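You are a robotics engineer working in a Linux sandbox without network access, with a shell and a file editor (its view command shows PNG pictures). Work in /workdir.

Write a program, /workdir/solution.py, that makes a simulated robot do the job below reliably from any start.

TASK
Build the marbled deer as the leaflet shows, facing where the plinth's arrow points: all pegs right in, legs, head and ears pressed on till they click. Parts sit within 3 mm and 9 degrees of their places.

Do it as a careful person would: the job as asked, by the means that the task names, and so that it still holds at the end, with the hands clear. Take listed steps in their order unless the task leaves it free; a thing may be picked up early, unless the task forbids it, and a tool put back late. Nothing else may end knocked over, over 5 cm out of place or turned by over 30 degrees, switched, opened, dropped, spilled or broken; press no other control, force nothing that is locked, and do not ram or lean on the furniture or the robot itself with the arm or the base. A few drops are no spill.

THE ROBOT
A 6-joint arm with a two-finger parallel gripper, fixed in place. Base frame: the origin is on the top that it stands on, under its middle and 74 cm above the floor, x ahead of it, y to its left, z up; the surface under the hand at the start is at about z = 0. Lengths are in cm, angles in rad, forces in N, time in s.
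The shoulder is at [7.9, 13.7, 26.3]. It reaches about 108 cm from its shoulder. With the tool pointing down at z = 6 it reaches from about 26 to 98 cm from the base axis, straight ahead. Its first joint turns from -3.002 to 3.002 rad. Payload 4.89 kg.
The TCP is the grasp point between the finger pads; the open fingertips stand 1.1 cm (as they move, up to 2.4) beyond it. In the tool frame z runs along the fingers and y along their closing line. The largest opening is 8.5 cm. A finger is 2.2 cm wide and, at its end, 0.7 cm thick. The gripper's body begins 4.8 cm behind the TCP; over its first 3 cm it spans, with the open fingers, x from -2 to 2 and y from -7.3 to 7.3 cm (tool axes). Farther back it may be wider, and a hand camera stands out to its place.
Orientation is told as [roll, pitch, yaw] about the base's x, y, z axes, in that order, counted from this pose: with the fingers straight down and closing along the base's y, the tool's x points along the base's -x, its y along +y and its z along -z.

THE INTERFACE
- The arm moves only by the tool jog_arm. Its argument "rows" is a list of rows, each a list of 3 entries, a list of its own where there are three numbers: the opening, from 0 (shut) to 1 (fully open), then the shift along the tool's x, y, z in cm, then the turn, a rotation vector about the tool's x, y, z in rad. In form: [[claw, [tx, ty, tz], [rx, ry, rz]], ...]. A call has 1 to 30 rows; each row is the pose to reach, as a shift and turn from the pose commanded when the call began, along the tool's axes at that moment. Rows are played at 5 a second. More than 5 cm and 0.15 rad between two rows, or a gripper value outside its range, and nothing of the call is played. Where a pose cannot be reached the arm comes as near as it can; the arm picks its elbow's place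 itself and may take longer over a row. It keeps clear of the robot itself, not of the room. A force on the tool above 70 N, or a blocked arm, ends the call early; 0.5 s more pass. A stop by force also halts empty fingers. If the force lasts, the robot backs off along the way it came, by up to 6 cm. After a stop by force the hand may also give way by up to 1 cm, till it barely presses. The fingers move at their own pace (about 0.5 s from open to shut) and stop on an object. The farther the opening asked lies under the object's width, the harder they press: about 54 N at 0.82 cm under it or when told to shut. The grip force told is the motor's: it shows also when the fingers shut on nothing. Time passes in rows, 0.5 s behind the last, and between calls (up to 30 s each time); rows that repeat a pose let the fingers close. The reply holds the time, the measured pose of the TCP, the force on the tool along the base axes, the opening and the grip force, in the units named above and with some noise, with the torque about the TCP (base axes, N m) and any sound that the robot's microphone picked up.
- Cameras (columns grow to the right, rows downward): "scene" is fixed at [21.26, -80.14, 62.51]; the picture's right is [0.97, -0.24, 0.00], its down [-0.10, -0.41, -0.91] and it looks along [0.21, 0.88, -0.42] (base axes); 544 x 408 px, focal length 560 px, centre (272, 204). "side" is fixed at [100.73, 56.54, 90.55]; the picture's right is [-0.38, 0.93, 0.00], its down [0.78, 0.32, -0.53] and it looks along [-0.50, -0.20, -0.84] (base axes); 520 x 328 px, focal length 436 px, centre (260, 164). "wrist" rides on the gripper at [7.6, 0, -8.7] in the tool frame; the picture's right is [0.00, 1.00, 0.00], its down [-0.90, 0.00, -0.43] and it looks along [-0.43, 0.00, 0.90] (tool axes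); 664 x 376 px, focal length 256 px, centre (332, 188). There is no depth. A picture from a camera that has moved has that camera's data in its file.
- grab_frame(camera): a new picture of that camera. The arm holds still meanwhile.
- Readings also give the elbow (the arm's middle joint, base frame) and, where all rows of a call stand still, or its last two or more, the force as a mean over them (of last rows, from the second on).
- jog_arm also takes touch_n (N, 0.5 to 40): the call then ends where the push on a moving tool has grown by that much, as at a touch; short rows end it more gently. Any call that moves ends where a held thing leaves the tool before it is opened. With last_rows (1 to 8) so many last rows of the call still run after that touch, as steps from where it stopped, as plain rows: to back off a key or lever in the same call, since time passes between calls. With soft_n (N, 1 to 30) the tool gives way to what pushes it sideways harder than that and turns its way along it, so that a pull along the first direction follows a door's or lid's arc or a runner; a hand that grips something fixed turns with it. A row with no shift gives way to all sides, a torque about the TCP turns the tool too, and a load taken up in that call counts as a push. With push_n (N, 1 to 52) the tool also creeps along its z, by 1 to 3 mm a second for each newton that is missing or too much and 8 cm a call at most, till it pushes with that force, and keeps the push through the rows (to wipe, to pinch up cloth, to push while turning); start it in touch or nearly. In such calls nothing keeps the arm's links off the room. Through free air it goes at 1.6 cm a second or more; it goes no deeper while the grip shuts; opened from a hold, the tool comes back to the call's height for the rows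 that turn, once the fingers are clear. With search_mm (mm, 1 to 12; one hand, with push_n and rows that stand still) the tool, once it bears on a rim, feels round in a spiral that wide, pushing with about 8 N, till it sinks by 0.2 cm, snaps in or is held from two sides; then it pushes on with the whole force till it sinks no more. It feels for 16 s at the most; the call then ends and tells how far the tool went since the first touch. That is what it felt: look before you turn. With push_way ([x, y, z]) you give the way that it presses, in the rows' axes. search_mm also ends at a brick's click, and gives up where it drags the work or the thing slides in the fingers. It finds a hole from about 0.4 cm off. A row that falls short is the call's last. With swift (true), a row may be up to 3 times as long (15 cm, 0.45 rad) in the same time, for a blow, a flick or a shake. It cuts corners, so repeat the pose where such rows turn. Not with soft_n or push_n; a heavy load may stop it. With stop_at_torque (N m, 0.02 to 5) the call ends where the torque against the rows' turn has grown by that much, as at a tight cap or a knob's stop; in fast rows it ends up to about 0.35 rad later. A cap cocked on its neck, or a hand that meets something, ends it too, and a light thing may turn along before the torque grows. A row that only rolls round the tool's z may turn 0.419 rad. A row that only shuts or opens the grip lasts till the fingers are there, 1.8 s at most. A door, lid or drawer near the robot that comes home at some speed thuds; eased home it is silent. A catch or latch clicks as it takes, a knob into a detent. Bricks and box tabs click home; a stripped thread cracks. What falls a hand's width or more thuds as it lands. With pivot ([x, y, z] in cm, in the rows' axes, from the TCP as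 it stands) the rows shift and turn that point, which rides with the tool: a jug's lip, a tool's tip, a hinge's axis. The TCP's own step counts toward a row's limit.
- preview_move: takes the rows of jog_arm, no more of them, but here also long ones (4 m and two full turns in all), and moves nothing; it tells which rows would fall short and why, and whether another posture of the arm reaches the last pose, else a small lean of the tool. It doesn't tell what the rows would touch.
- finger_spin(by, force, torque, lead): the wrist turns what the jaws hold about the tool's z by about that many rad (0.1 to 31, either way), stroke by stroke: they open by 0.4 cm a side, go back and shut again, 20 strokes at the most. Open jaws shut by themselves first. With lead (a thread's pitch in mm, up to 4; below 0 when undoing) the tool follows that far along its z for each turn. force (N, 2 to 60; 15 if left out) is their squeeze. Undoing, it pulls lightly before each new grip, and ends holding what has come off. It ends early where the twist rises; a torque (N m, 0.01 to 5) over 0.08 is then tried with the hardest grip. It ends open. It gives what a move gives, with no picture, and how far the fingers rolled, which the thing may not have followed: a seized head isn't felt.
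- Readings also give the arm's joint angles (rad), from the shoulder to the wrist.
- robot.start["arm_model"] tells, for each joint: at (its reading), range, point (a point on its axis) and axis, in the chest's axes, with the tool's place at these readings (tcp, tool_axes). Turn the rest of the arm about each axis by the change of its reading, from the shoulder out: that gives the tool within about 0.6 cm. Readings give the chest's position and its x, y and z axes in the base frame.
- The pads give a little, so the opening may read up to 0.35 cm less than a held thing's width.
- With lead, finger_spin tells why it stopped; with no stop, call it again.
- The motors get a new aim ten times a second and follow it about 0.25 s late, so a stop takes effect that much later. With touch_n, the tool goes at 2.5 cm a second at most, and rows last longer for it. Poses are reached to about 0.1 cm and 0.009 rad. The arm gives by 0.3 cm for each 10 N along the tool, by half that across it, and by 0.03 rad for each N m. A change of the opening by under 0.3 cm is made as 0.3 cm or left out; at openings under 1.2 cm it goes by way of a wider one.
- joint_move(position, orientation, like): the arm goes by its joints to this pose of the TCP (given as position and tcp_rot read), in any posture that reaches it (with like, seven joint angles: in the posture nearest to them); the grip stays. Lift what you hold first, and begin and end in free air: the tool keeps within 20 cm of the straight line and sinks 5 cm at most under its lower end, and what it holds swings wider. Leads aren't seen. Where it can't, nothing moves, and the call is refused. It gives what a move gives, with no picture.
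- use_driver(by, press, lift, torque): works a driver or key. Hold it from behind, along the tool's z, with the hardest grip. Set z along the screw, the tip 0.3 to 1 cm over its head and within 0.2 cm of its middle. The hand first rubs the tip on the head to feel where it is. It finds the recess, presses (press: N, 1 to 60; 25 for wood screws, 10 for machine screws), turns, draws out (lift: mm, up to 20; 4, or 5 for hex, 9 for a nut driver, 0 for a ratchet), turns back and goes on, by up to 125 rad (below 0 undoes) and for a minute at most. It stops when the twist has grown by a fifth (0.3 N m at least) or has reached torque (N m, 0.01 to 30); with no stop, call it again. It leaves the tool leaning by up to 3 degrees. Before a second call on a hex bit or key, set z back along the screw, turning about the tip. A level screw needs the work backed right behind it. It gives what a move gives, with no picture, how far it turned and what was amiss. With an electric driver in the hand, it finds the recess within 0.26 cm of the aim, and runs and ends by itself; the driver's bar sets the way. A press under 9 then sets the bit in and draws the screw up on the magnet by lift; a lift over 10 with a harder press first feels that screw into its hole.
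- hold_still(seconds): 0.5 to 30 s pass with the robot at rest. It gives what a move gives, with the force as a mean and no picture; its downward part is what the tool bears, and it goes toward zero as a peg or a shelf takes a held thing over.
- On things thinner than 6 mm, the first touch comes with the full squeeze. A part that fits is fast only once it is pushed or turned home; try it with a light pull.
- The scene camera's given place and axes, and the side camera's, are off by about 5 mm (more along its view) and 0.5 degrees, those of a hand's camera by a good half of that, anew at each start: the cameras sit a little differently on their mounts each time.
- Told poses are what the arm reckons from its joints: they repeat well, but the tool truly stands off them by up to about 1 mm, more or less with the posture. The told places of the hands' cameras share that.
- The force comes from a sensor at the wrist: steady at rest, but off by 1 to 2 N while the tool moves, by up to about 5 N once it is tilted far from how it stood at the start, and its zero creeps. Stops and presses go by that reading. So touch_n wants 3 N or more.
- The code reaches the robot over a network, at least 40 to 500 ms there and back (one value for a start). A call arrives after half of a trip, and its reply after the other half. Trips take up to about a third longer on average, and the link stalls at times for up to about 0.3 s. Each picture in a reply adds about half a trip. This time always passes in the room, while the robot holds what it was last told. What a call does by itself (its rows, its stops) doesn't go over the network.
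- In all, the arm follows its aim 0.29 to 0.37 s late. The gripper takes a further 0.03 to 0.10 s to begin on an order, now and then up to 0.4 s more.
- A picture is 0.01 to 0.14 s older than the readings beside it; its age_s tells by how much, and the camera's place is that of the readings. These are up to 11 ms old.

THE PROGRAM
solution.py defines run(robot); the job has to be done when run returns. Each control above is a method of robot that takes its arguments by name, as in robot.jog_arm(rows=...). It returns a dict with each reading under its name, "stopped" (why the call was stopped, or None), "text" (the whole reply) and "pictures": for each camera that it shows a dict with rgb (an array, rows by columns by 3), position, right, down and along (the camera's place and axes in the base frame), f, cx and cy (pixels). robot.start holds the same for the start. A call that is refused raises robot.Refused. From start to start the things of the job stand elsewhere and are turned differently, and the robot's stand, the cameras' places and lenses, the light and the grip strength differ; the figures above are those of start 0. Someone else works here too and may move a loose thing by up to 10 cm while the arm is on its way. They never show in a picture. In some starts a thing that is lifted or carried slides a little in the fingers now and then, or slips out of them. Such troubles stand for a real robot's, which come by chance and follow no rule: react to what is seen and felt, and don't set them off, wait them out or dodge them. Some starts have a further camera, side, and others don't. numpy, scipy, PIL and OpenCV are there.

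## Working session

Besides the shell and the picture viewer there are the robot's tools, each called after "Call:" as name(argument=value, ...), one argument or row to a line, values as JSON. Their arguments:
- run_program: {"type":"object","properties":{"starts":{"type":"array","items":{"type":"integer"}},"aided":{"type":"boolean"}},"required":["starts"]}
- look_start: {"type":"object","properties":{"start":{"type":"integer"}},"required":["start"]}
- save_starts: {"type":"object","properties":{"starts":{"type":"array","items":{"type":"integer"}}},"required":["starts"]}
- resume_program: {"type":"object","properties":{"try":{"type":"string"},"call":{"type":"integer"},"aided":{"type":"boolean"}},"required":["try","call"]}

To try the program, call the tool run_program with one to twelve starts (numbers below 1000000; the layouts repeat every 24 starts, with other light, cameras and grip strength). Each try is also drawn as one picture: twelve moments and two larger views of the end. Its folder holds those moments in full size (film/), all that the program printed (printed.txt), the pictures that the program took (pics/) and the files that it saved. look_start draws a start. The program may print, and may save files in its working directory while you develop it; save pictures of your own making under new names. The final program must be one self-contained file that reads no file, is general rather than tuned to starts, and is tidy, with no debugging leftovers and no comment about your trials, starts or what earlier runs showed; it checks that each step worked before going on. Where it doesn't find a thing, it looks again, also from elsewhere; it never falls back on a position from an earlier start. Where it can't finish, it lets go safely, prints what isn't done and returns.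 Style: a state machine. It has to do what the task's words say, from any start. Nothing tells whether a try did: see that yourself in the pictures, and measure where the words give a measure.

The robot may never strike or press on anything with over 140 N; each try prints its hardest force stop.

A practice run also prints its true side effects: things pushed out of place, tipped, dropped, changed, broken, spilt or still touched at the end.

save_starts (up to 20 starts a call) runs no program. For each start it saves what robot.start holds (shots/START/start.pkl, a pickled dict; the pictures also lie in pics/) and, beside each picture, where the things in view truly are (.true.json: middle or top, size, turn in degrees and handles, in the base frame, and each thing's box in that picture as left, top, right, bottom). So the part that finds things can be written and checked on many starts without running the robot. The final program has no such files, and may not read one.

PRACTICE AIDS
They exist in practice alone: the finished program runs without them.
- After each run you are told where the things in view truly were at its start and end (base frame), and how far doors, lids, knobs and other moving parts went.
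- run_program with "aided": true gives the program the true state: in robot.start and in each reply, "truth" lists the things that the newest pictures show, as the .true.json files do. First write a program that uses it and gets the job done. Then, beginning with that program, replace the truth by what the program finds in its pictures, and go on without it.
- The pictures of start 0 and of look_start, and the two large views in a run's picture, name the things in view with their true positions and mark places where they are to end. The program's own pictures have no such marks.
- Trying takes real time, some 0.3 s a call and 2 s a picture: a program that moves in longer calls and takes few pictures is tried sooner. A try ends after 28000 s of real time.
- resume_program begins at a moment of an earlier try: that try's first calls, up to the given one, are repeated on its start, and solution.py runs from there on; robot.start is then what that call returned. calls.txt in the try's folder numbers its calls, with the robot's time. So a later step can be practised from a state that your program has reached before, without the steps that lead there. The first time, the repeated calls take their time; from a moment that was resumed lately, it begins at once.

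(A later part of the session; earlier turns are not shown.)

```bash
cd /workdir; cat dev/src/l_builder.py
```

```text
# ---------------------------------------------------------------- the builder

AS_GRIPPED = np.array([0.025, 0.025, 0.025, 0.03, 0.015, 0.04])
IN_HAND = np.array([0.1, 0.03, 0.1, 0.04, 0.1, 0.08])
SLID_IN_HAND = np.array([0.25, 0.04, 0.25, 0.08, 0.15, 0.08])
FLUSH = np.array([1, 1.6, 1, 0.1, 1, 0.1])
PLAY_IN_FIT = np.array([0.06, 0.06, 0.05, 0.015, 0.015, 0.03])
LOOSE_IN_FIT = np.array([0.3, 0.3, 0.3, 0.1, 0.1, 0.1])
GIVE, CAUGHT, ENTERED, HELD, SUNK, PAST = 0.025, 0.07, 0.22, 0.4, 0.45, 0.75
MOST_STATES, MOST_TROUBLES, MOST_GRIPS, MOST_EARLY_GRIPS, MOST_PROBES, MOST_PRESSES = 500, 14, 18, 5, 18, 4


class Builder(Scout):
    """The state machine: each state does one thing, checks it, and returns the next state."""

    def __init__(self, robot):
        super().__init__(robot)
        self.ready = self.engaged = False
        self.step = self.part = self.grasp = self.gripped = self.seat = self.stop = self.focus = None
        self.options, self.views, self.failed, self.ways, self.nudged_from = [], [], [], [], []
        self.troubles, self.grips, self.presses = Counter(), Counter(), Counter()
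        self.aims = self.reviews = self.clicks_at_grip = 0

    def run(self, state):
        for _ in range(MOST_STATES):
            if state != self.finish:
                state = self.attempt(state)
        self.attempt(self.finish)
        left = [step.name for step in STEPS if step.name not in self.table.built or step.name in self.unsure]
        print("Not done: " + ", ".join(left) if left else "The deer is built.")

    def attempt(self, state):
        """Runs a state and returns the next; a trouble leads to recovery, and too many in one step lead to the end."""
        try:
            return state()
        except Exception as trouble:
            name = self.step.name if self.step else "survey"
            print(f"{name}: {trouble}")
            log("TROUBLE", state.__name__, trouble if isinstance(trouble, Trouble) else _tb.format_exc()[-600:])
            self.troubles[name] += 1
            return self.recover if self.troubles[name] < MOST_TROUBLES else self.finish

    # ------------------------------------------------------------ states

    def survey(self):
        table = self.table
        views = self.find_fixtures()
        around = self.calibrate(21, [])
        self.focus = table.plinth[:3, 3]
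        self.search(views + around, self.focus)
        if table.missing(0):
            self.look_again(self.focus, True)
        self.wary = False
        self.calibrate(16, around)
        self.ready = True
        return self.choose

    def choose(self):
        """Takes up the next step of the leaflet and its part; but first any part that would be hemmed in by its turn."""
        table = self.table
        for step in STEPS:
            if step.name in table.built and step.name in self.unsure and self.presses[step.name] < MOST_PRESSES:
                self.step = step
                return self.check
        due = table.due()
        if not due:
            return self.review
        keep(self, due[0].name)
        ahead = itertools.product(reversed(due[1:]), table.things) if len(due) == len(STEPS) else ()
        step, hemmed = next(((step, part) for step, part in ahead if part.kind == step.kind and self.needs_moving(part, step)), (due[0], None))
        if step is not self.step:
            self.step, self.failed = step, []
            log("=====", step.name, "EARLY" if hemmed else "", round(_time.time() - _STATE['t0']))
        if self.grips[step.name] >= MOST_GRIPS:
            return self.finish
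        parts = [part for part in table.like(step.kind) if part.kind == step.kind or part.score < 1]
        if not parts:
            for part in table.like(step.kind):
                part.score = DOUBTFUL
            raise Trouble(f"the {step.kind} is not in sight")
        self.part = hemmed or min(parts, key=lambda part: (part.kind != step.kind, part.snags, np.linalg.norm(part.place - table.plinth[:3, 3])))
        return self.examine

    def examine(self):
        self.focus = self.part.place
        self.views = self.inspect(self.part)
        if self.part.kind != self.step.kind or self.grips[self.step.name] >= MOST_GRIPS:
            return self.choose
        return self.plan if self.step is self.table.due()[0] else self.forestall

    def forestall(self):
        """Plans to move a part, ahead of its turn, out of where it would be hemmed in."""
        part, step, table = self.part, self.step, self.table
        if not self.needs_moving(part, step):
            return self.choose
        options, solids = self.grasps_to_try(True), table.solids(part) + table.growth(step)
        to_seat = seat_costs(options, table.plinth @ SEATS[step.name], step, solids)
        to_pick = pick_costs(options, part.lying, table.solids(part))
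        _, self.stop, self.options = stopover(part, options, to_pick, to_seat, table.free_spots(part), solids)
        return self.pick if self.options else self.nudge

    def plan(self):
        """Finds a grasp that takes the part straight to its seat, or else to a place to take it anew."""
        part, step, table = self.part, self.step, self.table
        solids, self.options = table.solids(part), []
        if part.score < 1 + DOUBTFUL + 0.12 and table.in_groove(part) and not part.snags:
            return self.nudge
        for spare in (False, True):
            options = self.grasps_to_try(spare)
            to_pick, to_seat = pick_costs(options, part.lying, solids), seat_costs(options, table.seat(step), step, solids)
            self.options, self.stop = ranked(options, own_costs(options) + to_pick + to_seat), None
            direct = self.options[0].cost if self.options else np.inf
            if direct < 5 + part.stopovers:
                return self.pick
        cost, pose, firsts = stopover(part, options, to_pick, to_seat, table.free_spots(part), solids)
        log("stopover", direct, cost, pose is not None and pose[2].round(2))
        if cost + 2 * part.stopovers < direct:
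            self.options, self.stop = firsts, pose
        return self.pick if self.options and part.snags < 3 else self.nudge

    def nudge(self):
        """Pushes a part that can't be grasped as it lies to where there is more room; where that did not take, it turns to other means."""
        hand, part, table = self.hand, self.part, self.table
        self.grips[self.step.name] += 1
        misses = sum(np.linalg.norm(part.place - place) < 2.5 for place in self.nudged_from)
        self.nudged_from.append(part.place)
        solids, home = table.solids(part), table.plinth[:3, 3]
        later = solids + table.growth(self.step)
        self.ways = escapes(part, solids, later, home)
        choices = [sweeps(part, block, solids, later, home) for block in table.like("block") if table.in_groove(part)]
        choices.append(shoves(part, solids, self.ways))
        strokes = itertools.chain(*(itertools.islice(paths, misses, misses + 6) for paths in choices))
        path = None if misses % 2 else self.go_before(strokes, SHOVE_WIDTH)
        if path is None:
            part.snags, part.at_ease = part.snags + 1, True
            return self.pick if self.options else self.drag if self.step is table.due()[0] else self.choose
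        log("nudge", (path[-1] - path[0])[:3, 3], lean(path[0]), lean(path[-1]))
        way = unit((path[-1] - path[0])[:3, 3] * [1, 1, 0])
        if self.reach_round(path[0]):
            hand.play([shifted(pose, (hand.aim - path[0])[:3, 3]) for pose in path[1:]], touch_n=8)
            tips = carry(hand.pose, Z * tip_reach(SHOVE_WIDTH))
            part.pose = shifted(part.pose, way * max(tips @ way + 1.1 - (carry(part.pose, part.shape.points) @ way).min(), 0))
            hand.move(shifted(hand.aim, -0.3 * way))
        self.withdraw()
        part.score, part.snags = 0.0, 0
        return self.examine

    def drag(self):
        """Draws a part out of a corner where the fingers can't get behind it, by bearing lightly on its top."""
        hand, part = self.hand, self.part
        path = self.go_before(itertools.islice(drags(part, self.table.solids(part), self.ways), 8), 0)
        if path is None:
            raise Trouble(f"the {part.kind} can be neither grasped nor pushed as it lies")
        log("drag", (path[-1] - path[0])[:3, 3], lean(path[0]))
        hand.settle(shifted(path[0], Z * 0.5))
        hand.feel(-Z * 1.0, 4, 0.06)
        hand.push(-Z, 5, [shifted(pose, (hand.aim - path[0])[:3, 3]) for pose in path[1:]])
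        part.pose, part.score, part.snags = shifted(part.pose, (hand.pose - path[0])[:3, 3] * [1, 1, 0]), 0.0, 0
        hand.move(shifted(hand.aim, Z * 0.7), 0.3)
        self.withdraw()
        return self.examine

    def pick(self):
        hand = self.hand
        self.part.snags += 1
        self.grip(self.part, self.options, self.table.solids(self.part))
        self.table.things.remove(self.part)
        hand.move(shifted(hand.aim, Z * 3), 0.5)
        self.views, self.aims = [self.look()], 0
        self.find_in_hand(self.views[0])
        return self.aim if self.stop is None else self.set_down

    def set_down(self):
        hand, part = self.hand, self.part
        self.carry_to(shifted(self.stop @ inverse(self.held.pose), Z * 2.5))
        self.find_in_hand(self.look())
        hand.settle(shifted(self.stop @ inverse(self.held.pose), Z * 0.5))
        hand.feel(-Z * 0.7, 3.5, 0.06)
        part.pose, part.score, part.snags, part.stopovers = hand.pose @ self.held.pose, 0.0, 0, part.stopovers + 1
        self.table.things.append(part)
        self.let_go()
        self.failed = []
        return self.examine

    def aim(self):
        """Brings the part before its seat, and measures the part and the seat from there."""
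        hand, step, table = self.hand, self.step, self.table
        self.seat = table.seat(step)
        self.carry_to(self.hand_at(step.depth + 2.0))
        views = []
        before = hand.aim
        for pose in self.seat_viewpoints():
            hand.go(straight(hand.aim, before) + straight(before, pose))
            views.append(self.look())
        self.find_in_hand(views[-1])
        self.find_seat(views)
        hand.go(straight(hand.aim, before) + straight(before, self.hand_at(step.depth + 2.0)))
        hand.settle(self.hand_at(step.depth + 0.5))
        views.append(self.look())
        self.find_in_hand(views[-1])
        self.find_seat(views)
        if clearance(self.hand_at(0), hand_balls(hand.width), table.solids())[0] < -0.25:
            raise Trouble(f"the {step.kind} sits so in the fingers that they would be in the way")
        return self.insert

    def insert(self):
        """Feels for the socket, where it was seen and then round about, and works the part in where it catches."""
        hand, step = self.hand, self.step
        hand.settle(self.hand_at(step.depth + 0.35))
        rim = self.slide_in()
        shifts, deepest, wiggles = self.probes(rim - step.depth), self.short_of(), self.wiggles()
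        for _ in range(MOST_PROBES):
            if self.is_in(rim):
                break
            hand.move(self.drawn_back(hand.aim, rim + 0.3), 0.3)
            pose = wiggles.pop(0) if wiggles and deepest < rim - CAUGHT else shifted(self.hand_at(0), shifts.pop(0))
            log("probe", twist(self.seat, self.drawn_back(pose, 0) @ self.held.pose).round(2))
            hand.settle(self.drawn_back(pose, rim + 0.3))
            self.slide_in(rim)
            rim = max(rim, self.short_of())
            if self.short_of() < deepest - CAUGHT:
                deepest, wiggles = self.short_of(), self.wiggles()
        if not self.is_in(rim):
            self.aims += 1
            hand.move(self.drawn_back(hand.aim, step.depth + 2.0), 0.3)
            if self.aims < 2:
                return self.aim
            raise Trouble(f"the {step.name} does not go in")
        self.note_fitted()
        return self.push_home

    def push_home(self):
        """Presses a part that clicks until it does, and lets go."""
        hand, step = self.hand, self.step
        before = self.clicks_at_grip
        for force in (20, 30, 38, 45, 52) if step.clicks else ():
            if hand.clicks == before and self.short_of() > -SUNK:
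                hand.push(self.way(), force, [hand.aim] * 13)
                log("push", force, self.short_of())
        if hand.clicks > before or not step.clicks:
            self.unsure.discard(step.name)
        elif self.short_of() < -PAST and not self.presses[step.name] and hand.holds:
            del self.table.built[step.name]
            hand.move(self.drawn_back(hand.aim, step.depth + 2.0), 0.3)
            raise Trouble(f"the {step.name} has missed its socket")
        self.let_go()
        return self.check

    def check(self):
        """Measures how the part sits."""
        step, table = self.step, self.table
        place, views = carry(table.seat(step), SHAPES[step.kind].middle), [self.look()]
        screens = table.surroundings() + table.deer_solids(step.name)
        for slant in (0.5, 0.6, 0.3):
            views.append(self.look_at(place, 14 + SHAPES[step.kind].radius, views, slant, screens))
            result = self.measure(step, views)
            if result.score > SURE and self.sits_well(step, result):
                break
        return self.settle_up(step, result) or self.choose

    def press(self):
        """Takes hold of a part that is not right in, and pushes it home."""
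        step, table = self.step, self.table
        self.presses[step.name] += 1
        self.seat = table.seat(step)
        part, solids = Thing(step.kind, table.plinth @ table.built[step.name]), table.surroundings() + table.deer_solids(step.name)
        options = grasps(step.kind)
        costs = own_costs(options) + sum(seat_costs(options, pose, step, solids, False) for pose in (part.pose, self.seat))
        self.grip(part, ranked(options, costs), solids)
        self.slide_in(step.depth)
        return self.push_home

    def poke(self):
        """Pushes a level peg right in with the shut fingertips, which leaves it free to find its own line."""
        hand, step, table = self.hand, self.step, self.table
        self.presses[step.name] += 1
        self.seat, shape = table.seat(step), SHAPES[step.kind]
        way, back = self.way(), step.peg - step.way * (9 - first_hit(shape.solids, step.peg - 9 * step.way, step.way[None])[0])
        place = carry(table.plinth @ table.built[step.name], back)
        run_up = (carry(self.seat, back) - place) @ way + 0.8
        poses = pokes(place + way * (run_up - 0.8), way)
        gaps = clearance(poses, hand_balls(0), table.surroundings() + table.deer_solids(step.name))
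        poses = [pose for pose in poses[gaps > 0.6] if clearance(shifted(pose, -way * run_up), hand_balls(0), table.solids())[0] > 0.4]
        pose = next((pose for pose in poses[:10] if self.travel(shifted(pose, -way * (run_up + 1.5)), 0, [pose])), None)
        if pose is None:
< truncated lines 286-389 >
...)
        self.clicks_at_grip = hand.clicks
        hand.set_opening(grasp.width - 1.0, gently=True)
        log("gripped", hand.width - grasp.width)
        if not -0.45 < hand.width - grasp.width < 0.25:
            raise Trouble(f"the fingers did not close on the {part.kind} as they should")
        inside = inverse(hand.pose) @ part.pose
        squaring = np.cross(inside[:3, :3] @ grasp.hand[:3, 1], Y) * grasp.flush
        self.gripped = frame(carry(inside, grasp.centre) * [1, 0, 1], turn(squaring) @ inside[:3, :3]) @ frame(-grasp.centre)
        self.held = Thing(part.kind, self.gripped)

    def go_before(self, strokes, opening):
        """Takes the fingers to just short of the first of these strokes to which there is a way; returns that stroke, or None."""
        for path in strokes:
            if self.travel(path[0] @ frame(-Z * 4), opening, path[::4] + path[-1:]):
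                self.hand.settle(path[0] @ frame(-Z * 4))
                self.engaged = True
                return path
        return None

    def reach_round(self, goal):
        """Feels the open fingers forward to a pose, or else a little to the sides of it; returns whether they got there."""
        hand = self.hand
        for aside in (0, 0.16, -0.16, 0.32, -0.32):
            pose = goal @ frame(X * aside)
            if aside:
                back = pose @ frame(Z * (twist(goal, hand.pose)[2] - 0.5))
                hand.move(hand.aim @ frame(-Z * 0.5))
                hand.settle(back)
            if not hand.feel((pose - hand.aim)[:3, 3], 6, 0.25) or apart(hand.pose, pose)[0] < 0.2:
                return True
            log("met something", aside, twist(pose, hand.pose))
        return False

    def find_in_hand(self, view):
        """Measures how the part sits in the fingers, if enough of it shows: much as it was gripped, unless it is seen to have slid."""
        held, pivot = self.held, self.grasp.centre
        deer = self.table.deer([name for name in self.table.built if name != self.step.name]).moved(self.table.plinth)
        views, place = [view.bare.behind(deer.moved(inverse(view.holder)).solids)], carry(self.gripped, pivot)
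        if not self.hand.holds:
            raise Trouble(f"the {held.kind} is no longer in the fingers")
        shown, whole = (len(outline(held.shape, held.pose, one, ()).points) for one in (views[0], view.bare))
        if shown < whole / 2 or shown < 45 and not self.aims:
            log("hidden in hand", shown, whole)
            return

        def slide(result):
            return apart(self.gripped @ frame(pivot), result.pose @ frame(pivot))

        def evidence(result):
            return (result.score - 0.45) * result.seen / max(best.seen, 1) - np.dot(slide(result), [0.08, 0.15])

        hold = FLUSH if self.grasp.flush else 1
        best = fit(held.shape, self.gripped, views, AS_GRIPPED * hold, NEAR + FINE, pivot=pivot)
        slid = fit(held.shape, best.pose, views, IN_HAND * hold, NEAR + FINE, prior=self.gripped, pivot=pivot)
        if slid.score < 0.85 or self.aims:
            starts = [frame(place + (x, 0, z), Y * angle) @ frame(-place) @ self.gripped
                      for x, z, angle in itertools.product((-0.4, 0, 0.4), (-0.4, 0, 0.4), (-0.4, -0.2, 0, 0.2, 0.4))]
            far = max((fit(held.shape, start, views, SLID_IN_HAND * hold, (5,) + NEAR, pivot=pivot) for start in starts), key=evidence)
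            slid = far if evidence(far) > evidence(slid) + (0.03 if self.aims else 0.1) else slid
        shift, angle = slide(best)
        log("in hand", best.seen, best.score, slid.score, evidence(slid) - evidence(best), *[np.r_[carry(T, pivot) - carry(self.gripped, pivot), Rotation.from_matrix(T[:3, :3] @ self.gripped[:3, :3].T).as_rotvec()].round(2) for T in (best.pose, slid.pose)])
        proof = 0.03 if self.aims else 0.09 + 0.25 * max(slide(slid)[0] - 0.15, 0)
        if evidence(slid) > evidence(best) + (-0.03 if shift > 0.13 or angle > 0.1 else proof):
            log("SLID")
            best, self.gripped = slid, slid.pose
        snap("inhand", [(views[-1], held.shape, best.pose)])
        if best.score < DOUBTFUL - 0.1:
            raise Trouble(f"the {held.kind} can't be made out in the fingers")
        held.pose = best.pose

    def carry_to(self, pose):
        if not self.travel_to_any([pose]):
            raise NoWay(f"there is no way to carry the {self.held.kind}")

    def lay_aside(self):
        """Lowers what the fingers hold onto a free place on the table, or else onto what is under it."""
        hand, height = self.hand, 2.5 + 2 * self.held.shape.radius
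        spots = itertools.product(self.table.free_spots(), (0, 1.6, -1.6))
        self.travel_to_any([upright(frame(spot, turn(Z * yaw) @ hand.aim[:3, :3]), height) for spot, yaw in spots])
        hand.feel(Z * (tip_reach(hand.width) + 0.2 - hand.aim[2, 3]), 4, 0.2)

    def let_go(self):
        hand = self.hand
        hand.set_opening(max(min(self.grasp.width + RELEASE_PLAY, FULL_WIDTH), hand.opening), gently=True)
        self.held = self.grasp = None
        self.withdraw()

    def withdraw(self):
        """Draws the fingers back along their length, as far as the arm can."""
        self.engaged, poses = False, straight(self.hand.aim, self.hand.aim @ frame(-Z * 4), 0.6)
        poses = list(itertools.compress(poses, posture_margin(joints(np.array(poses))) > -50))
        if poses:
            self.hand.go(poses)

    # ------------------------------------------------------------ fitting a part

    def way(self):
        return self.seat[:3, :3] @ self.step.way

    def hand_at(self, out):
        """The hand's pose with the held part so far out from its seat."""
        return shifted(self.seat, -self.way() * out) @ inverse(self.held.pose)

    def short_of(self):
        """How far the held part still is from its seat."""
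        return (self.hand_at(0) - self.hand.pose)[:3, 3] @ self.way()

    def is_in(self, rim):
        """Whether the held part is so far past the socket's rim that only a push is wanting."""
        return self.short_of() < (rim - ENTERED if self.step.clicks else HELD)

    def drawn_back(self, pose, out):
        """A pose of the hand, shifted along the way until the held part is so far out from its seat."""
        return shifted(pose, self.way() * ((self.hand_at(out) - pose)[:3, 3] @ self.way()))

    def seat_viewpoints(self):
        """Two poses a little to the sides of the hand's, from which the most shows of the deer round the seat."""
        table, here, view = self.table, self.hand.aim, self.views[-1]
        sides = [sign * here[:3, axis] for axis in (0, 1) for sign in (-1, 1)]
        poses = [shifted(here, side * far + Z * up) for side in sides for far in (3, 5.5) for up in (0.5, 3)]
        gaps = [clearance(straight(here, pose, 1.0), self.balls(), table.solids()).min() for pose in poses]
        poses = [pose for pose, gap in zip(poses, gaps) if gap > min(0.6, max(gaps) - 0.1)]
        middle, shown = carry(inverse(table.plinth) @ self.seat, self.held.shape.middle), []
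        for pose in poses:
            edges = outline(table.deer(), table.plinth, view.moved(pose @ inverse(view.holder)), table.surroundings())
            shown.append(np.exp(-np.linalg.norm(edges.points - middle, axis=1) / 3).sum() + 1)
        first = poses[np.argmax(shown)]
        return first, poses[np.argmax([count * apart(pose, first)[0] for pose, count in zip(poses, shown)])]

    def find_deer(self, views, without=None, screens=()):
        """The plinth's pose as the arm reckons it in these views."""
        table = self.table
        shape = table.deer([name for name in table.built if name != without])
        return fit(shape, table.plinth, views, ARM_ERROR, NEAR, table.surroundings() + list(screens), slack=0.07)

    def find_seat(self, views):
        table, step = self.table, self.step
        whole = self.find_deer(views)
        log("deer", whole.score, whole.seen, twist(table.plinth, whole.pose))
        if whole.score < DOUBTFUL:
            raise Trouble("the deer is not as it should be")
        onto = whole.pose @ table.built[step.onto]
        if step.onto != "plinth":
            others = table.deer([name for name in table.built if name != step.onto]).moved(whole.pose).solids
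            onto = fit(SHAPES[KINDS[step.onto]], onto, views, PLAY_IN_FIT, FINE, table.surroundings() + others).pose
        snap("seat", [(v, SHAPES[KINDS[step.onto]], onto, table.deer_solids(step.onto)) for v in views[-1:]])
        self.seat = onto @ step.seat

    def probes(self, early):
        """Shifts at which to feel for a socket whose rim was met that early: the nearest four, then those along the line of sight."""
        hand, way = self.hand, self.way()
        sight = hand.pose[:3, :3] @ unit(self.held.place - hand.camera.mount[:3, 3])
        doubt = np.linalg.inv(0.08 ** 2 * np.eye(3) + 0.15 ** 2 * np.outer(sight, sight))
        across = self.seat[:3, :3].T[np.abs(self.step.way) < 0.5]
        shifts = [0.16 * np.array(cell) @ across for cell in itertools.product(range(-3, 4), repeat=2) if any(cell)]
        return sorted(shifts, key=lambda shift: (np.linalg.norm(shift) > 0.2, (way * early - shift) @ doubt @ (way * early - shift)))

    def wiggles(self):
        """The hand's pose, turned a little about the peg or shifted a little across it."""
        step, part = self.step, self.hand.pose @ self.held.pose
        turns = [frame(step.peg, step.way * angle) @ frame(-step.peg) for angle in (0.04, -0.04, 0.08, -0.08)]
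        shifts = [frame(side * axis) for axis in np.eye(3)[np.abs(step.way) < 0.5] for side in (0.1, -0.1)]
        return [part @ move @ inverse(self.held.pose) for move in turns[:2] + shifts + turns[2:]]

    def slide_in(self, rim=None):
        """Feels the held part along its way, harder while it seems to go in; returns how far from the seat the socket's rim lies.

        A level peg that bears on its socket's floor tips the deer rather than sliding, so it is drawn out and put in higher.
        """
        hand, step, way = self.hand, self.step, self.way()
        free, start, near, level = hand.rest(), self.short_of(), 0.35 if step.clicks else 0.12, way[2] > -0.5
        forces = (3.5, 4.2, 5, 6.5, 8) if level else (4, 7, 10, 13)
        for force in forces:
            hand.feel(way * max((self.hand_at(-0.25) - hand.aim)[:3, 3] @ way, 0.1), force, 0.08)
            felt, short = hand.rest() - free, self.short_of()
            rim = rim or max(short, step.depth - 0.1)
            log("touch", force, short, felt @ self.seat[:3, :3])
            wedged = level and short < rim - 0.05 and felt[2] > (3.2 if short < near else 1.5) and force < forces[-1]
            if not wedged and (short < near or hand.clicks > self.clicks_at_grip or force > 4 and short > rim - (0.05 if level else 0.1)):
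                break
            if wedged:
                hand.move(self.drawn_back(hand.aim, start), 0.3)
            hand.move(shifted(hand.aim, np.clip(GIVE * (felt - way * (felt @ way)), -0.1, 0.1)))
        return rim

    def note_fitted(self):
        self.unsure.add(self.step.name)
        self.table.built[self.step.name] = self.table.built[self.step.onto] @ self.step.seat

    # ------------------------------------------------------------ judging the deer

    def may_come_off(self, step):
        """Whether nothing holds a step's part on the deer: neither a click nor a later part."""
        built = self.table.built
        covered = any(other.onto == step.name and other.name in built for other in STEPS) or step.kind == "collar" and "head" in built
        return not covered and not (step.clicks and step.name in built and step.name not in self.unsure)

    def take_stock(self):
        """Finds out which parts have come off the deer, and which are on it after all."""
        table, views = self.table, self.look_round_deer()
        for step in [step for step in STEPS if self.grips[step.name] and step.onto in table.built and self.may_come_off(step)][::-1]:
            result = self.measure(step, views)
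            if step.name not in table.built and result.score > DOUBTFUL + 0.15 and result.seen > 60:
                log("ON AFTER ALL", step.name)
                table.built[step.name] = result.pose
                self.unsure.add(step.name)
            elif result.score < DOUBTFUL if step.name in self.unsure else result.score < DOUBTFUL - 0.1 and result.seen > 60:
                log("NOT ON", step.name)
                table.built.pop(step.name, None)

    def measure(self, step, views):
        """How a built part sits: its pose in the plinth's axes."""
        table, shape = self.table, SHAPES[step.kind]
        whole = self.find_deer(views, step.name, shape.moved(table.seat(step)).solids)
        seat = whole.pose @ table.built[step.onto] @ step.seat
        screens = table.surroundings() + table.deer([name for name in table.built if name != step.name]).moved(whole.pose).solids
        best = fit(shape, seat, views, PLAY_IN_FIT if step.clicks and step.name not in self.unsure else LOOSE_IN_FIT, NEAR + FINE, screens)
        for out in (0.5, 1.0, 1.5) if best.score < SURE else ():
            other = fit(shape, seat @ frame(-step.way * out), views, 2 * LOOSE_IN_FIT, WIDE, screens)
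            best = other if other.score > best.score + 0.1 else best
        log("CHECK", step.name, best.score, best.seen, twist(seat, best.pose), "deer", whole.score)
        snap("check", [(v, shape, best.pose, screens) for v in views[-2:]])
        return best._replace(pose=inverse(whole.pose) @ best.pose)

    def sits_well(self, step, result):
        """Whether a part is right in; a level peg gets one push in any case unless it is well within the mark."""
        middle = frame(SHAPES[step.kind].middle)
        off = twist(self.table.built[step.onto] @ step.seat @ middle, result.pose @ middle)
        mark = 0.12 if step.way[2] == 0 and not self.presses[step.name] else 0.2
        return -off[:3] @ step.way < mark or step.clicks and step.name not in self.unsure

    def settle_up(self, step, result):
        """Notes how a part was found to sit; returns the state that puts it right, if it needs that."""
        table = self.table
        if result.score < DOUBTFUL - 0.1 and (step.name in self.unsure or not step.clicks):
            del table.built[step.name]
            self.step, self.focus = step, table.plinth[:3, 3]
            raise Trouble(f"the {step.name} is not in its place")
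        if result.score > DOUBTFUL:
            table.built[step.name] = result.pose
        if not self.sits_well(step, result):
            self.unsure.add(step.name)
        elif not step.clicks:
            self.unsure.discard(step.name)
        if step.name in self.unsure and self.presses[step.name] < MOST_PRESSES:
            return self.poke if step.way[2] == 0 else self.press
        return None


def run(robot):
    builder = Builder(robot)
    builder.run(builder.survey)
```

```bash
cd /workdir; sed -n 280,392p dev/src/l_builder.py
```

```text
        run_up = (carry(self.seat, back) - place) @ way + 0.8
        poses = pokes(place + way * (run_up - 0.8), way)
        gaps = clearance(poses, hand_balls(0), table.surroundings() + table.deer_solids(step.name))
        poses = [pose for pose in poses[gaps > 0.6] if clearance(shifted(pose, -way * run_up), hand_balls(0), table.solids())[0] > 0.4]
        pose = next((pose for pose in poses[:10] if self.travel(shifted(pose, -way * (run_up + 1.5)), 0, [pose])), None)
        if pose is None:
            return self.press
        hand.settle(shifted(pose, -way * run_up))
        self.engaged = True
        hand.feel(way * (run_up + 0.25), 4, 0.05)
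        log("poked", (hand.pose - pose)[:3, 3] @ way, hand.reading["force"])
        hand.go(straight(hand.aim, shifted(pose, -way * 0.3), 0.08) + [shifted(pose, -way * 2)])
        self.engaged = False
        self.unsure.discard(step.name)
        return self.check

    def review(self):
        """Looks at the deer from all sides, and goes back to any part that has shifted."""
        self.reviews += 1
        views = self.look_round_deer()
        for step in STEPS:
            if self.reviews < 4 and self.may_come_off(step):
                result = self.measure(step, views)
                state = self.settle_up(step, result) if result.seen > 60 else None
                if state:
                    self.step = step
                    return state
        return self.finish

    def recover(self):
        """Frees the hand after a trouble, and finds out how things are now, on the deer and on the table."""
        hand, step, table = self.hand, self.step, self.table
        if not self.ready:
            table.things = []
            return self.survey
        if self.grasp is not None:
            self.failed.append(self.grasp)
        if self.held is not None and step.name not in table.built:
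            if hand.holds:
                self.lay_aside()
            elif step.onto in table.built and apart(hand.pose @ self.held.pose, table.seat(step))[0] < 5:
                self.note_fitted()
        if self.held is not None:
            self.focus = hand.pose[:3, 3]
        if self.grasp is not None:
            self.let_go()
        if self.engaged:
            self.withdraw()
        self.rise(13)
        self.wary = True
        self.follow_plinth()
        self.take_stock()
        self.look_again(self.focus, self.troubles[step.name] >= 3)
        return self.choose

    def finish(self):
        """Leaves the hand empty, open and clear."""
        if self.held is not None and self.hand.holds:
            with contextlib.suppress(Trouble):
                self.lay_aside()
        if self.grasp is not None:
            self.let_go()
        self.rise(38)

    # ------------------------------------------------------------ holding a part

    def needs_moving(self, part, step):
        """Whether a part would be hard to pick up at its step, and harder than it is now."""
        table, options = self.table, grasps(part.kind)
        if part.at_ease or self.grips[step.name] + self.troubles[step.name] >= MOST_EARLY_GRIPS:
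            return False
        then = (own_costs(options) + pick_costs(options, part.lying, table.foreseen(step, part))).min()
        part.at_ease = then < SPARE or then < (own_costs(options) + pick_costs(options, part.lying, table.solids(part))).min() + 1.5
        log("at ease", part.kind, then, part.at_ease) if then > 2 else None
        return not part.at_ease

    def grasps_to_try(self, spare):
        """The part's grasps, with or without the spare ones; those like one that has failed cost more."""
        options = grasps(self.part.kind) + [grasp for block in self.table.like("block") for grasp in groove_grasps(self.part, block)]
        return [grasp._replace(cost=grasp.cost + 1.5 * sum(likeness_of(grasp, other) for other in self.failed))
                for grasp in options if spare or grasp.cost < SPARE]

    def grip(self, part, options, screens):
        """Closes the fingers on a part, with the first of these grasps that the hand can get to."""
        hand = self.hand
        self.grips[self.step.name] += 1
        for grasp in options[:12]:
            opening = min(grasp.width + PICK_PLAY, FULL_WIDTH)
            if self.travel(part.pose @ grasp.hand @ frame(-Z * 4), opening, [part.pose @ grasp.hand]):
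                break
        else:
            self.failed += options[:12:4]
            raise NoWay(f"there is no way to the {part.kind}")
        log("grasp", round(grasp.cost, 1), "width", grasp.width, "line", grasp.hand[:3, 1].round(1), "along", grasp.hand[:3, 2].round(1), "lean", lean(hand.aim))
        view = self.look()
        result = fit(part.shape, part.pose, [view], [0.1, 0.1, 0.02, 0.01, 0.01, 0.02], NEAR, screens)
        log("before grip", result.score, result.seen, twist(part.pose, result.pose)[:3])
        snap("pregrasp", [(view, part.shape, result.pose, screens)])
        if result.score < 0.4 and result.seen > 20:
            raise Trouble(f"the {part.kind} is no longer where it was")
        part.pose = result.pose
        goal = part.pose @ grasp.hand
        hand.settle(goal @ frame(-Z * 4))
        self.grasp = grasp
        low = tip_height(goal, grasp.width) < 0.25
        goal = shifted(goal, Z * (0.25 - tip_height(goal, grasp.width)) * low)
        if not self.reach_round(goal):
            raise Trouble(f"the fingers met something on their way round the {part.kind}")
        if low:
            hand.touch_down(grasp.width)
        self.clicks_at_grip = hand.clicks
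        hand.set_opening(grasp.width - 1.0, gently=True)
        log("gripped", hand.width - grasp.width)
```

```bash
cd /workdir; cat dev/src/b_parts.py; cat dev/src/h_recognise.py
```

```text
# ---------------------------------------------------------------- the parts
# Each is modelled as it stands in the deer: z up, its front toward -y.

def side_socket(size, middle, level, half, way):
    """The mouth of a level socket in a blob of this size (a, b, c, power) whose middle is at that height."""
    a, b, c, power = size
    across, deep = (a, b) if way[1] else (b, a)
    points = []
    for u, v in half * np.array([(1, -1), (1, 0), (1, 1), (0, 1), (-1, 1), (-1, 0), (-1, -1), (0, -1)]):
        full = (1 - abs((level + v - middle) / c) ** power) ** (2 / power)
        points.append(way * deep * np.sqrt(full - (u / across) ** 2) + np.cross(Z, way) * u + Z * (level + v))
    return Mark(points, way, "hole")


def soft_cylinder(radius, low, high, colour, edge=0.06):
    small = radius - edge
    return lathe([(small, small, low), (radius, radius, low + edge), (radius, radius, high - edge), (small, small, high)], colour, 24)


def plinth_shape():
    disc = lathe([(6.49, 6.49, 0), (6.49, 6.49, 1.26), (6.11, 6.11, 1.64)], "black", 64)
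    pegs = [peg(0.45, 1.56, "black", root=0).at((side * 2.1, 0, 1.64)) for side in (-1, 1)]
    return Shape([disc] + pegs, [Mark([[0, -5.94, 1.66], [1.34, -3.98, 1.66], [-1.34, -3.98, 1.66]], Z, "pink")])


def leg_shape():
    shin = blob(1.816, 2.024, 2.885, "blue", 4.09, -0.713, 0.809, rims=(0, -1)).at((0, 0, 2.057))
    pin = lathe([(0.505, 0.505, 4.37), (0.505, 0.505, 5.665), (0.405, 0.405, 5.765)], "white", 20)
    toes = [blob(0.761, 1.017, 0.833, "black", 3.18, -0.712, n=24).at((side * 0.689, -1.948, 0.6)) for side in (-1, 1)]
    return Shape([shin, pin] + toes, [Mark(square(0.458), -Z, "hole")])


def body_shape():
    size, middle = (4.105, 2.817, 4.028, 2.79), 2.88
    belly = ring(1.516, 1.258, 0, 16)
    belly = np.c_[belly[:, 0], -size[1] * np.sqrt(1 - (belly[:, 0] / size[0]) ** 2 - np.abs(belly[:, 1] / size[2]) ** size[3]), belly[:, 1] + middle]
    trunk = blob(*size[:3], "pink", size[3], -middle / size[2], n=48).at((0, 0, middle))
    sockets = [side_socket(size, middle, 2.2, 0.458, Y)] + [side_socket(size, middle, 4.293, 0.458, way) for way in (X, -X)]
    return Shape([trunk, peg(0.605, 2.565, "white").at((0, 0, 6.6))], sockets + [Mark(belly, -Y, "white")])


def head_shape():
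    size, middle = (4.517, 2.912, 3.541, 2.754), 3.144
    solids = [blob(*size[:3], "pink", size[3], -middle / size[2], n=48).at((0, 0, middle))]
    marks = [side_socket(size, middle, 2.552, 0.456, -Y)]
    for side in (-1, 1):
        for x, z in ((3.21, 6.518), (1.254, 6.773)):
            solids.append(soft_cylinder(0.848, z - 1.8, z, "pink", 0.09).at((side * x, 0, 0)))
            marks.append(Mark(square(0.36, z) + side * x * X, Z, "hole"))
        solids.append(blob(0.353, 0.256, 0.472, "black", n=16).at((side * 1.903, -2.565, 4.266)))
    return Shape(solids, marks)


def arm_shape():
    return Shape([blob(1.162, 1.312, 2.511, "blue", 2.872).at((0, 0, 2.765)),
                  peg(0.458, 1.58, "white").at((-1.1, 0, 3.974), -Y * np.pi / 2),
                  blob(0.899, 1.059, 0.8, "black", 2.99, -0.864, n=24).at((0, 0, 0.691))])


def muzzle_shape():
    return Shape([blob(1.822, 1.126, 1.366, "white", 2.79, -0.858).at((0, 0, 1.172)),
                  peg(0.46, 1.623, "white").at((0, 1.0, 1.15), -X * np.pi / 2),
                  blob(0.633, 0.355, 0.494, "black", n=24).at((0, -1.012, 1.557))])


def tail_shape():
    return Shape([blob(1.116, 1.27, 1.148, "white", 2.5, -0.699).at((0, 0, 0.802)),
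                  peg(0.46, 1.66, "white").at((0, -1.1, 0.985), X * np.pi / 2)])


def collar_shape():
    lens = lathe([(radius, radius, z) for radius, z in ((2.1, 0), (2.49, 0.19), (2.49, 0.66), (1.8, 0.79), (0.8, 0.89))], "teal", 48)
    disc = Solid(lens.points, "teal", lines=rim(ring(2.49, 2.49, 0.66, 48), Z))
    bell = blob(0.568, 0.568, 0.568, "gold", low=-0.95, n=24).at((0, -2.906, 0.547))
    return Shape([disc, bell], [Mark(square(0.615, 0.89), Z, "gap"), Mark(square(0.615), -Z, "gap")])


EAR_SIDES = {"left ear": 1, "right ear": -1}


def leaf_frame(side):
    return frame((side * 1.188, 0, 1.73), side * 0.728 * Y)


def ear_shape(side):
    leaf = leaf_frame(side)
    patch = ring(0.533, 1.295, 0, 16)
    return Shape([blob(1.057, 0.611, 2.003, "blue").moved(leaf), peg(0.358, 1.14, "white", root=0).at(axes=X * np.pi),
                  soft_cylinder(0.664, 0, 0.667, "blue"), blob(0.599, 0.211, 1.342, "white", n=24).at((0, -0.426, 0.111)).moved(leaf)],
                 [Mark(np.c_[patch[:, 0], np.full(16, -0.5), patch[:, 1] + 0.262], -Y, "white").moved(leaf)])


def ear_hull(side):
    """An ear as it meets the table and the pads: its leaf has eight sides."""
    up = np.linspace(-np.pi / 2, np.pi / 2, 9)
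    leaf = lathe(np.c_[1.057 * np.cos(up), 0.611 * np.cos(up), 2.003 * np.sin(up)], "blue", 8)
    return Shape([leaf.moved(leaf_frame(side))] + ear_shape(side).solids[1:3])


def antler_shape():
    rods = [((0, 0.55), (0, 2.949), 0.469), ((0, 2.949), (1.218, 5.642), 0.475),
            ((0.061, 3.377), (2.013, 4.128), 0.394), ((0.637, 4.031), (-0.277, 5.636), 0.398)]
    solids = [rod((a[0], 0, a[1]), (b[0], 0, b[1]), radius, "gold") for a, b, radius in rods]
    return Shape([solids[0], peg(0.35, 1.14, "gold", root=0).at(axes=X * np.pi), soft_cylinder(0.669, 0, 0.46, "gold", 0.02)] + solids[1:])


def block_shape():
    rails = [Solid(box((-12, front, 0), (12, back, top), "wood").points, "wood", BOX_FACES,
                   rim(np.array([[12, front, top], [12, back, top], [-12, back, top], [-12, front, top]]), Z))
             for front, back, top in ((-5.19, -1.19, 2.36), (1.32, 5.32, 1.96))]
    holes = [Mark(ring(1.372, 1.372, 2.36, 24) + (side * 6, -3.19, 0), Z, "hole") for side in (-1, 1)]
    return Shape(rails + [box((-12, -1.5, 0), (12, 1.6, 0.4), "wood")], holes)


def leaflet_shape():
    profile = [(-9.84, 0), (5.3, 26.1), (5.6, 25.9), (-9.3, 0)]
    faces = np.r_[BOX_FACES, [unit([0, -1, 0.58]), unit([0, 1, -0.58])]]
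    return Shape([Solid([(x, y, z) for x in (-21, 21) for y, z in profile], "white", faces)])


SHAPES = {"plinth": plinth_shape(), "leg": leg_shape(), "body": body_shape(), "head": head_shape(), "arm": arm_shape(),
          "muzzle": muzzle_shape(), "tail": tail_shape(), "collar": collar_shape(), "antler": antler_shape(),
          "block": block_shape(), "leaflet": leaflet_shape(), **{kind: ear_shape(side) for kind, side in EAR_SIDES.items()}}
HULLS = {**SHAPES, **{kind: ear_hull(side) for kind, side in EAR_SIDES.items()}}

# A step puts a part of that kind at its seat on the part of an earlier step. It goes in along way, on a line
# through peg (both in the part's axes), for depth cm from where peg and socket meet; some parts click at the end.
Step = namedtuple("Step", "name kind onto seat way depth clicks peg", defaults=[0 * Z])
HALF_TURN = Z * np.pi
STEPS = [
    Step("left leg", "leg", "plinth", frame((2.1, 0, 1.64)), -Z, 1.56, True),
    Step("right leg", "leg", "plinth", frame((-2.1, 0, 1.64)), -Z, 1.56, True),
    Step("body", "body", "plinth", frame((0, 0, 6.03)), -Z, 1.39, False),
    Step("left arm", "arm", "body", frame((5.15, 0, 0.317)), -X, 1.55, False, 3.974 * Z),
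    Step("right arm", "arm", "body", frame((-5.15, 0, 0.317), HALF_TURN), -X, 1.55, False, 3.974 * Z),
    Step("tail", "tail", "body", frame((0, 4.0, 1.217)), -Y, 1.55, False, 0.985 * Z),
    Step("collar", "collar", "body", frame((0, 0, 6.65)), -Z, 2.5, False),
    Step("head", "head", "body", frame((0, 0, 7.5)), -Z, 1.65, True),
    Step("left ear", "left ear", "head", frame((3.21, 0, 6.518)), -Z, 1.14, True),
    Step("right ear", "right ear", "head", frame((-3.21, 0, 6.518)), -Z, 1.14, True),
    Step("left antler", "antler", "head", frame((1.254, 0, 6.773)), -Z, 1.14, False),
    Step("right antler", "antler", "head", frame((-1.254, 0, 6.773), HALF_TURN), -Z, 1.14, False),
    Step("muzzle", "muzzle", "head", frame((0, -3.97, 1.44)), Y, 1.55, False, 1.15 * Z),
]
# ---------------------------------------------------------------- recognising parts

MAIN_COLOUR = {kind: shape.solids[0].colour for kind, shape in SHAPES.items()}
LYING = np.array([1.0, 1.0, 0.25, 0.1, 0.1, 0.5])
STANDING = np.array([1.0, 1.0, 0.12, 0.006, 0.006, 0.5])
ANYHOW = np.array([1.0, 1.0, 1.0, 0.4, 0.4, 0.5])


def levelled(down):
    """The least turn that makes this direction point down."""
    axis = np.cross(down, -Z)
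    size = np.linalg.norm(axis)
    return turn((axis / size if size > 1e-6 else X) * np.arctan2(size, -down[2]))


def spread_directions(n):
    z = 1 - (2 * np.arange(n) + 1) / n
    angle = np.arange(n) * np.pi * (3 - np.sqrt(5))
    return np.c_[np.sqrt(1 - z * z) * np.cos(angle), np.sqrt(1 - z * z) * np.sin(angle), z]


DOWNS = np.r_[[-Z], spread_directions(1500)]
BETWEEN = np.arccos(np.clip(DOWNS @ DOWNS.T, -1, 1))


def underside(kind, T):
    """The height of a thing's lowest point."""
    return T[2, 3] + (HULLS[kind].points @ T[2, :3]).min()


def on_table(kind, R, level=0.0):
    """The pose in which a part so turned rests on the table, with its middle over the origin."""
    middle = R @ SHAPES[kind].middle
    return frame((-middle[0], -middle[1], level - (HULLS[kind].points @ R[2]).min()), R)


@lru_cache(None)
def settling(kind):
    """Which of DOWNS, in a part's axes, point down when it is at rest; and into which of those rests it topples from each."""
    shape = HULLS[kind]
    bulk = [np.prod(np.ptp(solid.points, axis=0)) for solid in shape.solids]
    height = ((shape.points - np.average([solid.middle for solid in shape.solids], 0, bulk)) @ DOWNS.T).max(0)
    ends = np.where(BETWEEN < 0.16, height, np.inf).argmin(1)
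    for _ in range(6):
        ends = ends[ends]
    found = [] if "ear" in kind or kind == "antler" else [0]
    for end in sorted(set(ends), key=lambda end: height[end]):
        found += [end] * all(BETWEEN[end, other] > 0.4 for other in found)
    return found, BETWEEN[np.ix_(ends, found)].argmin(1)


@lru_cache(None)
def resting_poses(kind):
    """The poses in which a part can lie or stand on the table, upright first if it can stand."""
    return [on_table(kind, levelled(down)) for down in DOWNS[[0] if kind in ("plinth", "block") else settling(kind)[0]]]


def paint(shape, T, view, corner, size, scale=1.0):
    """A picture of the shape's colours (numbered by PAINTS, 0 for none) in a window of the view."""
    image = np.zeros(size[::-1], np.uint8)
    C = inverse(view.pose) @ T
    eye = inverse(C)[:3, 3]
    layers = [(np.linalg.norm(s.middle - eye), s.points[::1 + len(s.points) // 200 * 2], s.colour) for s in shape.solids]
    layers += [(0, m.points, m.colour) for m in shape.marks if unit(eye - m.points.mean(0)) @ m.normal > 0.3]
    for _, points, colour in sorted(layers, key=lambda layer: -layer[0]):
        hull = cv2.convexHull(((view.pixels(carry(C, points)) - corner) * scale * 16).clip(-1e6, 1e6).astype(np.int32))
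        cv2.fillConvexPoly(image, hull, PAINTS.index(colour), cv2.LINE_8, 4)
    return image


PAINTS = ["none", "blue", "pink", "teal", "gold", "wood", "white", "black", "hole", "gap"]


def is_support(solid):
    """Whether it is the plinth's disc or a part of the block, on which a part may come to lie."""
    return solid.colour in ("wood", "black") and 6 < solid.radius < 13


def grain(image, faint):
    """The strength and direction of a picture's edges, as two layers that match where edges run alike."""
    image = cv2.GaussianBlur(image, (0, 0), 0.7).reshape(image.shape[:2] + (-1,))
    dy, dx = np.gradient(image, axis=(0, 1))
    layers = np.dstack([(dx * dx - dy * dy).sum(-1), (2 * dx * dy).sum(-1)])
    return layers / ((dx * dx + dy * dy).sum(-1, keepdims=True) + faint ** 2)


def painted_grain(image):
    return grain(np.dstack([image > 0, image > PAINTS.index("white")]).astype(np.float32), 0.2)


class Patch:
    """A square of a view round a place, with how much each pixel speaks for each paint."""

    def __init__(self, view, place, radius, screens):
        self.view, eye = view, view.pose[:3, 3]
        depth = max((place - eye) @ view.pose[:3, 2], 3.0)
        half = radius * view.f * np.linalg.norm(place - eye) / depth ** 2
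        self.scale = min(1.0, 40 / half)
        self.corner = view.project(place) - half
        self.size = (int(2 * half * self.scale) + 1,) * 2
        pixels = self.corner + np.stack(np.meshgrid(*map(np.arange, self.size)), -1) / self.scale
        rgb = view.sample(pixels)
        rays = unit(view.rays(pixels.reshape(-1, 2)))
        hit = first_hit([s for s in screens if not is_support(s)] + view.screens, eye, rays, 0.1).reshape(self.size)
        self.open = view.inside(pixels) & (hit > np.linalg.norm(place - eye))
        self.free = view.inside(pixels) & np.isinf(hit)
        plain = self.free & (likeness(rgb, "white") > 0.5)
        ground = np.median(rgb[plain].mean(-1)) if plain.sum() > 20 else 1.0
        light = rgb.mean(-1) / ground
        self.like = {colour: likeness(rgb, colour) for colour in PAINTS[1:6]}
        coloured = np.max(list(self.like.values()), 0)
        self.like["white"] = likeness(rgb, "white") * (0.35 + 0.65 * ramp(light, 1.02, 1.22))
        self.like["black"] = ramp(light, 0.75, 0.45) * (1 - coloured)
        self.like["hole"] = ramp(rgb[..., 1] / ground, 0.7, 0.4)
        self.like["gap"] = 1 - self.like["teal"] / 2
        self.votes = np.array([0 * light] + [(self.like[colour] - 0.4) * self.open for colour in PAINTS[1:]], np.float32)
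        self.grain = cv2.GaussianBlur(grain((rgb @ CONTRAST / ground).astype(np.float32), 0.025) * self.open[..., None], (0, 0), 0.8)

    def paint(self, shape, T):
        return paint(shape, T, self.view, self.corner, self.size, self.scale)

    def slide(self, shape, T):
        """Slides the shape across the view to where its colours fit best."""
        image = self.paint(shape, T)
        rows, columns = np.nonzero(image)
        if len(rows) < 6:
            return T
        top, left = max(rows.min() - 2, 0), max(columns.min() - 2, 0)
        image = image[top:rows.max() + 3, left:columns.max() + 3]
        total = sum(cv2.matchTemplate(self.votes[k], (image == k).astype(np.float32), cv2.TM_CCORR) for k in np.unique(image) if k)
        column, row = cv2.minMaxLoc(total + cv2.matchTemplate(self.grain, painted_grain(image), cv2.TM_CCORR))[3]
        middle = carry(T, shape.middle)
        moved = self.view.on_level(self.view.project(middle) + np.array([column - left, row - top]) / self.scale, middle[2])
        return shifted(T, moved - middle)

    def gain(self, shape, T):
        image = self.paint(shape, T)
        lines = painted_grain(image)
        return np.take_along_axis(self.votes, image[None].astype(int), 0).sum() + (self.grain * lines).sum() - 0.25 * (lines ** 2).sum()

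    def agreement(self, shape, T):
        """How well the shape's colours are there, and nothing of its main colour is left over round it."""
        image = self.paint(shape, T)
        inside = (image > 0) & self.open
        found = np.take_along_axis(self.votes, image[None].astype(int), 0)[0][inside] + 0.4
        width = max(3, int(0.25 * np.sqrt((image > 0).sum())))
        grow = [cv2.dilate(image, np.ones((2 * n + 1,) * 2, np.uint8)) > 0 for n in (1, width)]
        left = ramp(self.like[shape.solids[0].colour], 0.4, 1.0)[grow[1] & ~grow[0] & self.free].sum()
        return found.sum(), len(found) + left, inside.sum() / max((image > 0).sum(), 1)


Match = namedtuple("Match", "kind pose score")


def judge(kind, result, patches):
    agreed, area, shown = np.transpose([patch.agreement(SHAPES[kind], result.pose) for patch in patches])
    return Match(kind, result.pose, result.score * np.sqrt(agreed.sum() / max(area.sum(), 1)) * ramp(shown.sum(), 0.2, 0.8))


def refine(kind, T, views, screens, windows=NEAR):
    """Fits a loose thing; one that is about to rest on the table is held to that."""
    shape = SHAPES[kind]
    if abs(underside(kind, T)) > 0.3:
        return fit(shape, T, views, ANYHOW, windows, screens)
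    if T[2, 2] > 0.99 and abs(T[2, 3]) < 0.3:
        return fit(shape, T, views, STANDING, windows, screens, prior=frame((T[0, 3], T[1, 3], 0), Z * heading(T[:3, 0])))
    return fit(shape, T, views, LYING, windows, screens)


def best_patches(place, radius, views, screens, count):
    """Patches round a place from the views that show it best, each from another side."""
    ball = place + 0.4 * radius * np.array([0 * X, X, -X, Y, -Y, Z])
    sights = np.array([place - view.pose[:3, 3] for view in views])
    worth = np.array([view.shows(ball, [s for s in screens if not is_support(s)]).mean() ** 2 for view in views]) / np.linalg.norm(sights, axis=1)
    patches = []
    while len(patches) < count and worth.max() > 0:
        patches.append(Patch(views[worth.argmax()], place, radius, screens))
        worth = worth * ramp(unit(sights) @ unit(sights[worth.argmax()]), 0.995, 0.9)
    return patches


def crossing(eyes, points):
    """The point nearest to the lines from the eyes through the points."""
    across = [np.eye(3) - np.outer(way, way) for way in unit(np.subtract(points, eyes))]
    return np.linalg.solve(sum(across) + 1e-3 * np.eye(3), sum(a @ p for a, p in zip(across, points)) + 1e-3 * points[0])


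def tumbled(kind):
    """Poses of a thing that is raised off the table and turned anyhow."""
    return [on_table(kind, levelled(down), 1.0) for down in spread_directions(40)]


def raised(kind):
    return [on_table(kind, np.eye(3), 1.0)] + [shifted(rest, Z * 1.6) for rest in resting_poses(kind)[:3]]


def guesses(kind, place, patches, rests):
    """Poses of a thing near a place, with how well they fit the patches."""
    shape = SHAPES[kind]
    for rest, angle in itertools.product(rests(kind), np.radians(np.arange(0, 360, 3 if kind == "block" else 20 if rests is tumbled else 15))):
        T = patches[0].slide(shape, frame(place * [1, 1, 0], Z * angle) @ rest)
        if rests is not resting_poses:
            middles = [carry(other, shape.middle) for other in (T, patches[1].slide(shape, T))]
            T = shifted(T, crossing([patch.view.pose[:3, 3] for patch in patches[:2]], middles) - middles[0])
        if underside(kind, T) > -0.5:
            yield sum(patch.gain(shape, T) for patch in patches) * (1.1 if T[2, 2] > 0.99 else 1), kind, T


def merit(match):
    """A match's score, with a little more for standing upright, as things mostly do."""
    return match.score + 0.05 * (match.pose[2, 2] > 0.99)


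def differ(one, other):
    return one.kind != other.kind or apart(one.pose, other.pose)[1] > 0.5


def twins(match, kinds):
    """For an ear: the ears of these kinds, either face up, that have their leaf where it has."""
    if match.kind not in EAR_SIDES:
        return []
    leaf = match.pose @ leaf_frame(EAR_SIDES[match.kind])
    return [(kind, leaf @ frame(axes=flip) @ inverse(leaf_frame(EAR_SIDES[kind])))
            for kind in kinds if kind in EAR_SIDES for flip in (0 * Z, HALF_TURN)]


def recognise(kinds, place, views, screens, rests=resting_poses, tries=10, most_views=3, hints=()):
    """The things and poses that best explain what the views show at a place, best first."""
    patches = best_patches(place, max(SHAPES[kind].radius for kind in kinds) + 2.0, views, screens, most_views)
    if len(patches) < 2:
        return []
    views, chosen = [patch.view for patch in patches], [(hint.kind, hint.pose) for hint in hints]
    for _, kind, T in sorted((g for kind in kinds for g in guesses(kind, place, patches, rests)), key=lambda guess: -guess[0]):
        alike = [other for name, other in chosen[len(hints):] if name == kind]
        if len(alike) < tries and len(chosen) < 2 * tries and all(apart(T, other)[1] > 0.45 for other in alike):
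            chosen.append((kind, T))
    rough, windows = [], WIDE if kinds == ["block"] else (4, 3, 2, 1.5)
    matches = [judge(kind, refine(kind, T, views, screens, windows), patches) for kind, T in chosen]
    if matches:
        matches += [judge(kind, refine(kind, T, views, screens, windows), patches) for kind, T in twins(max(matches, key=merit), kinds)]
    for match in sorted(matches, key=merit, reverse=True):
        if len(rough) < 4 and sum(not differ(match, other) for other in rough) < 2:
            rough.append(match)
    return sorted((judge(m.kind, refine(m.kind, m.pose, views, screens, (3,) + FINE), patches) for m in rough), key=merit, reverse=True)
```

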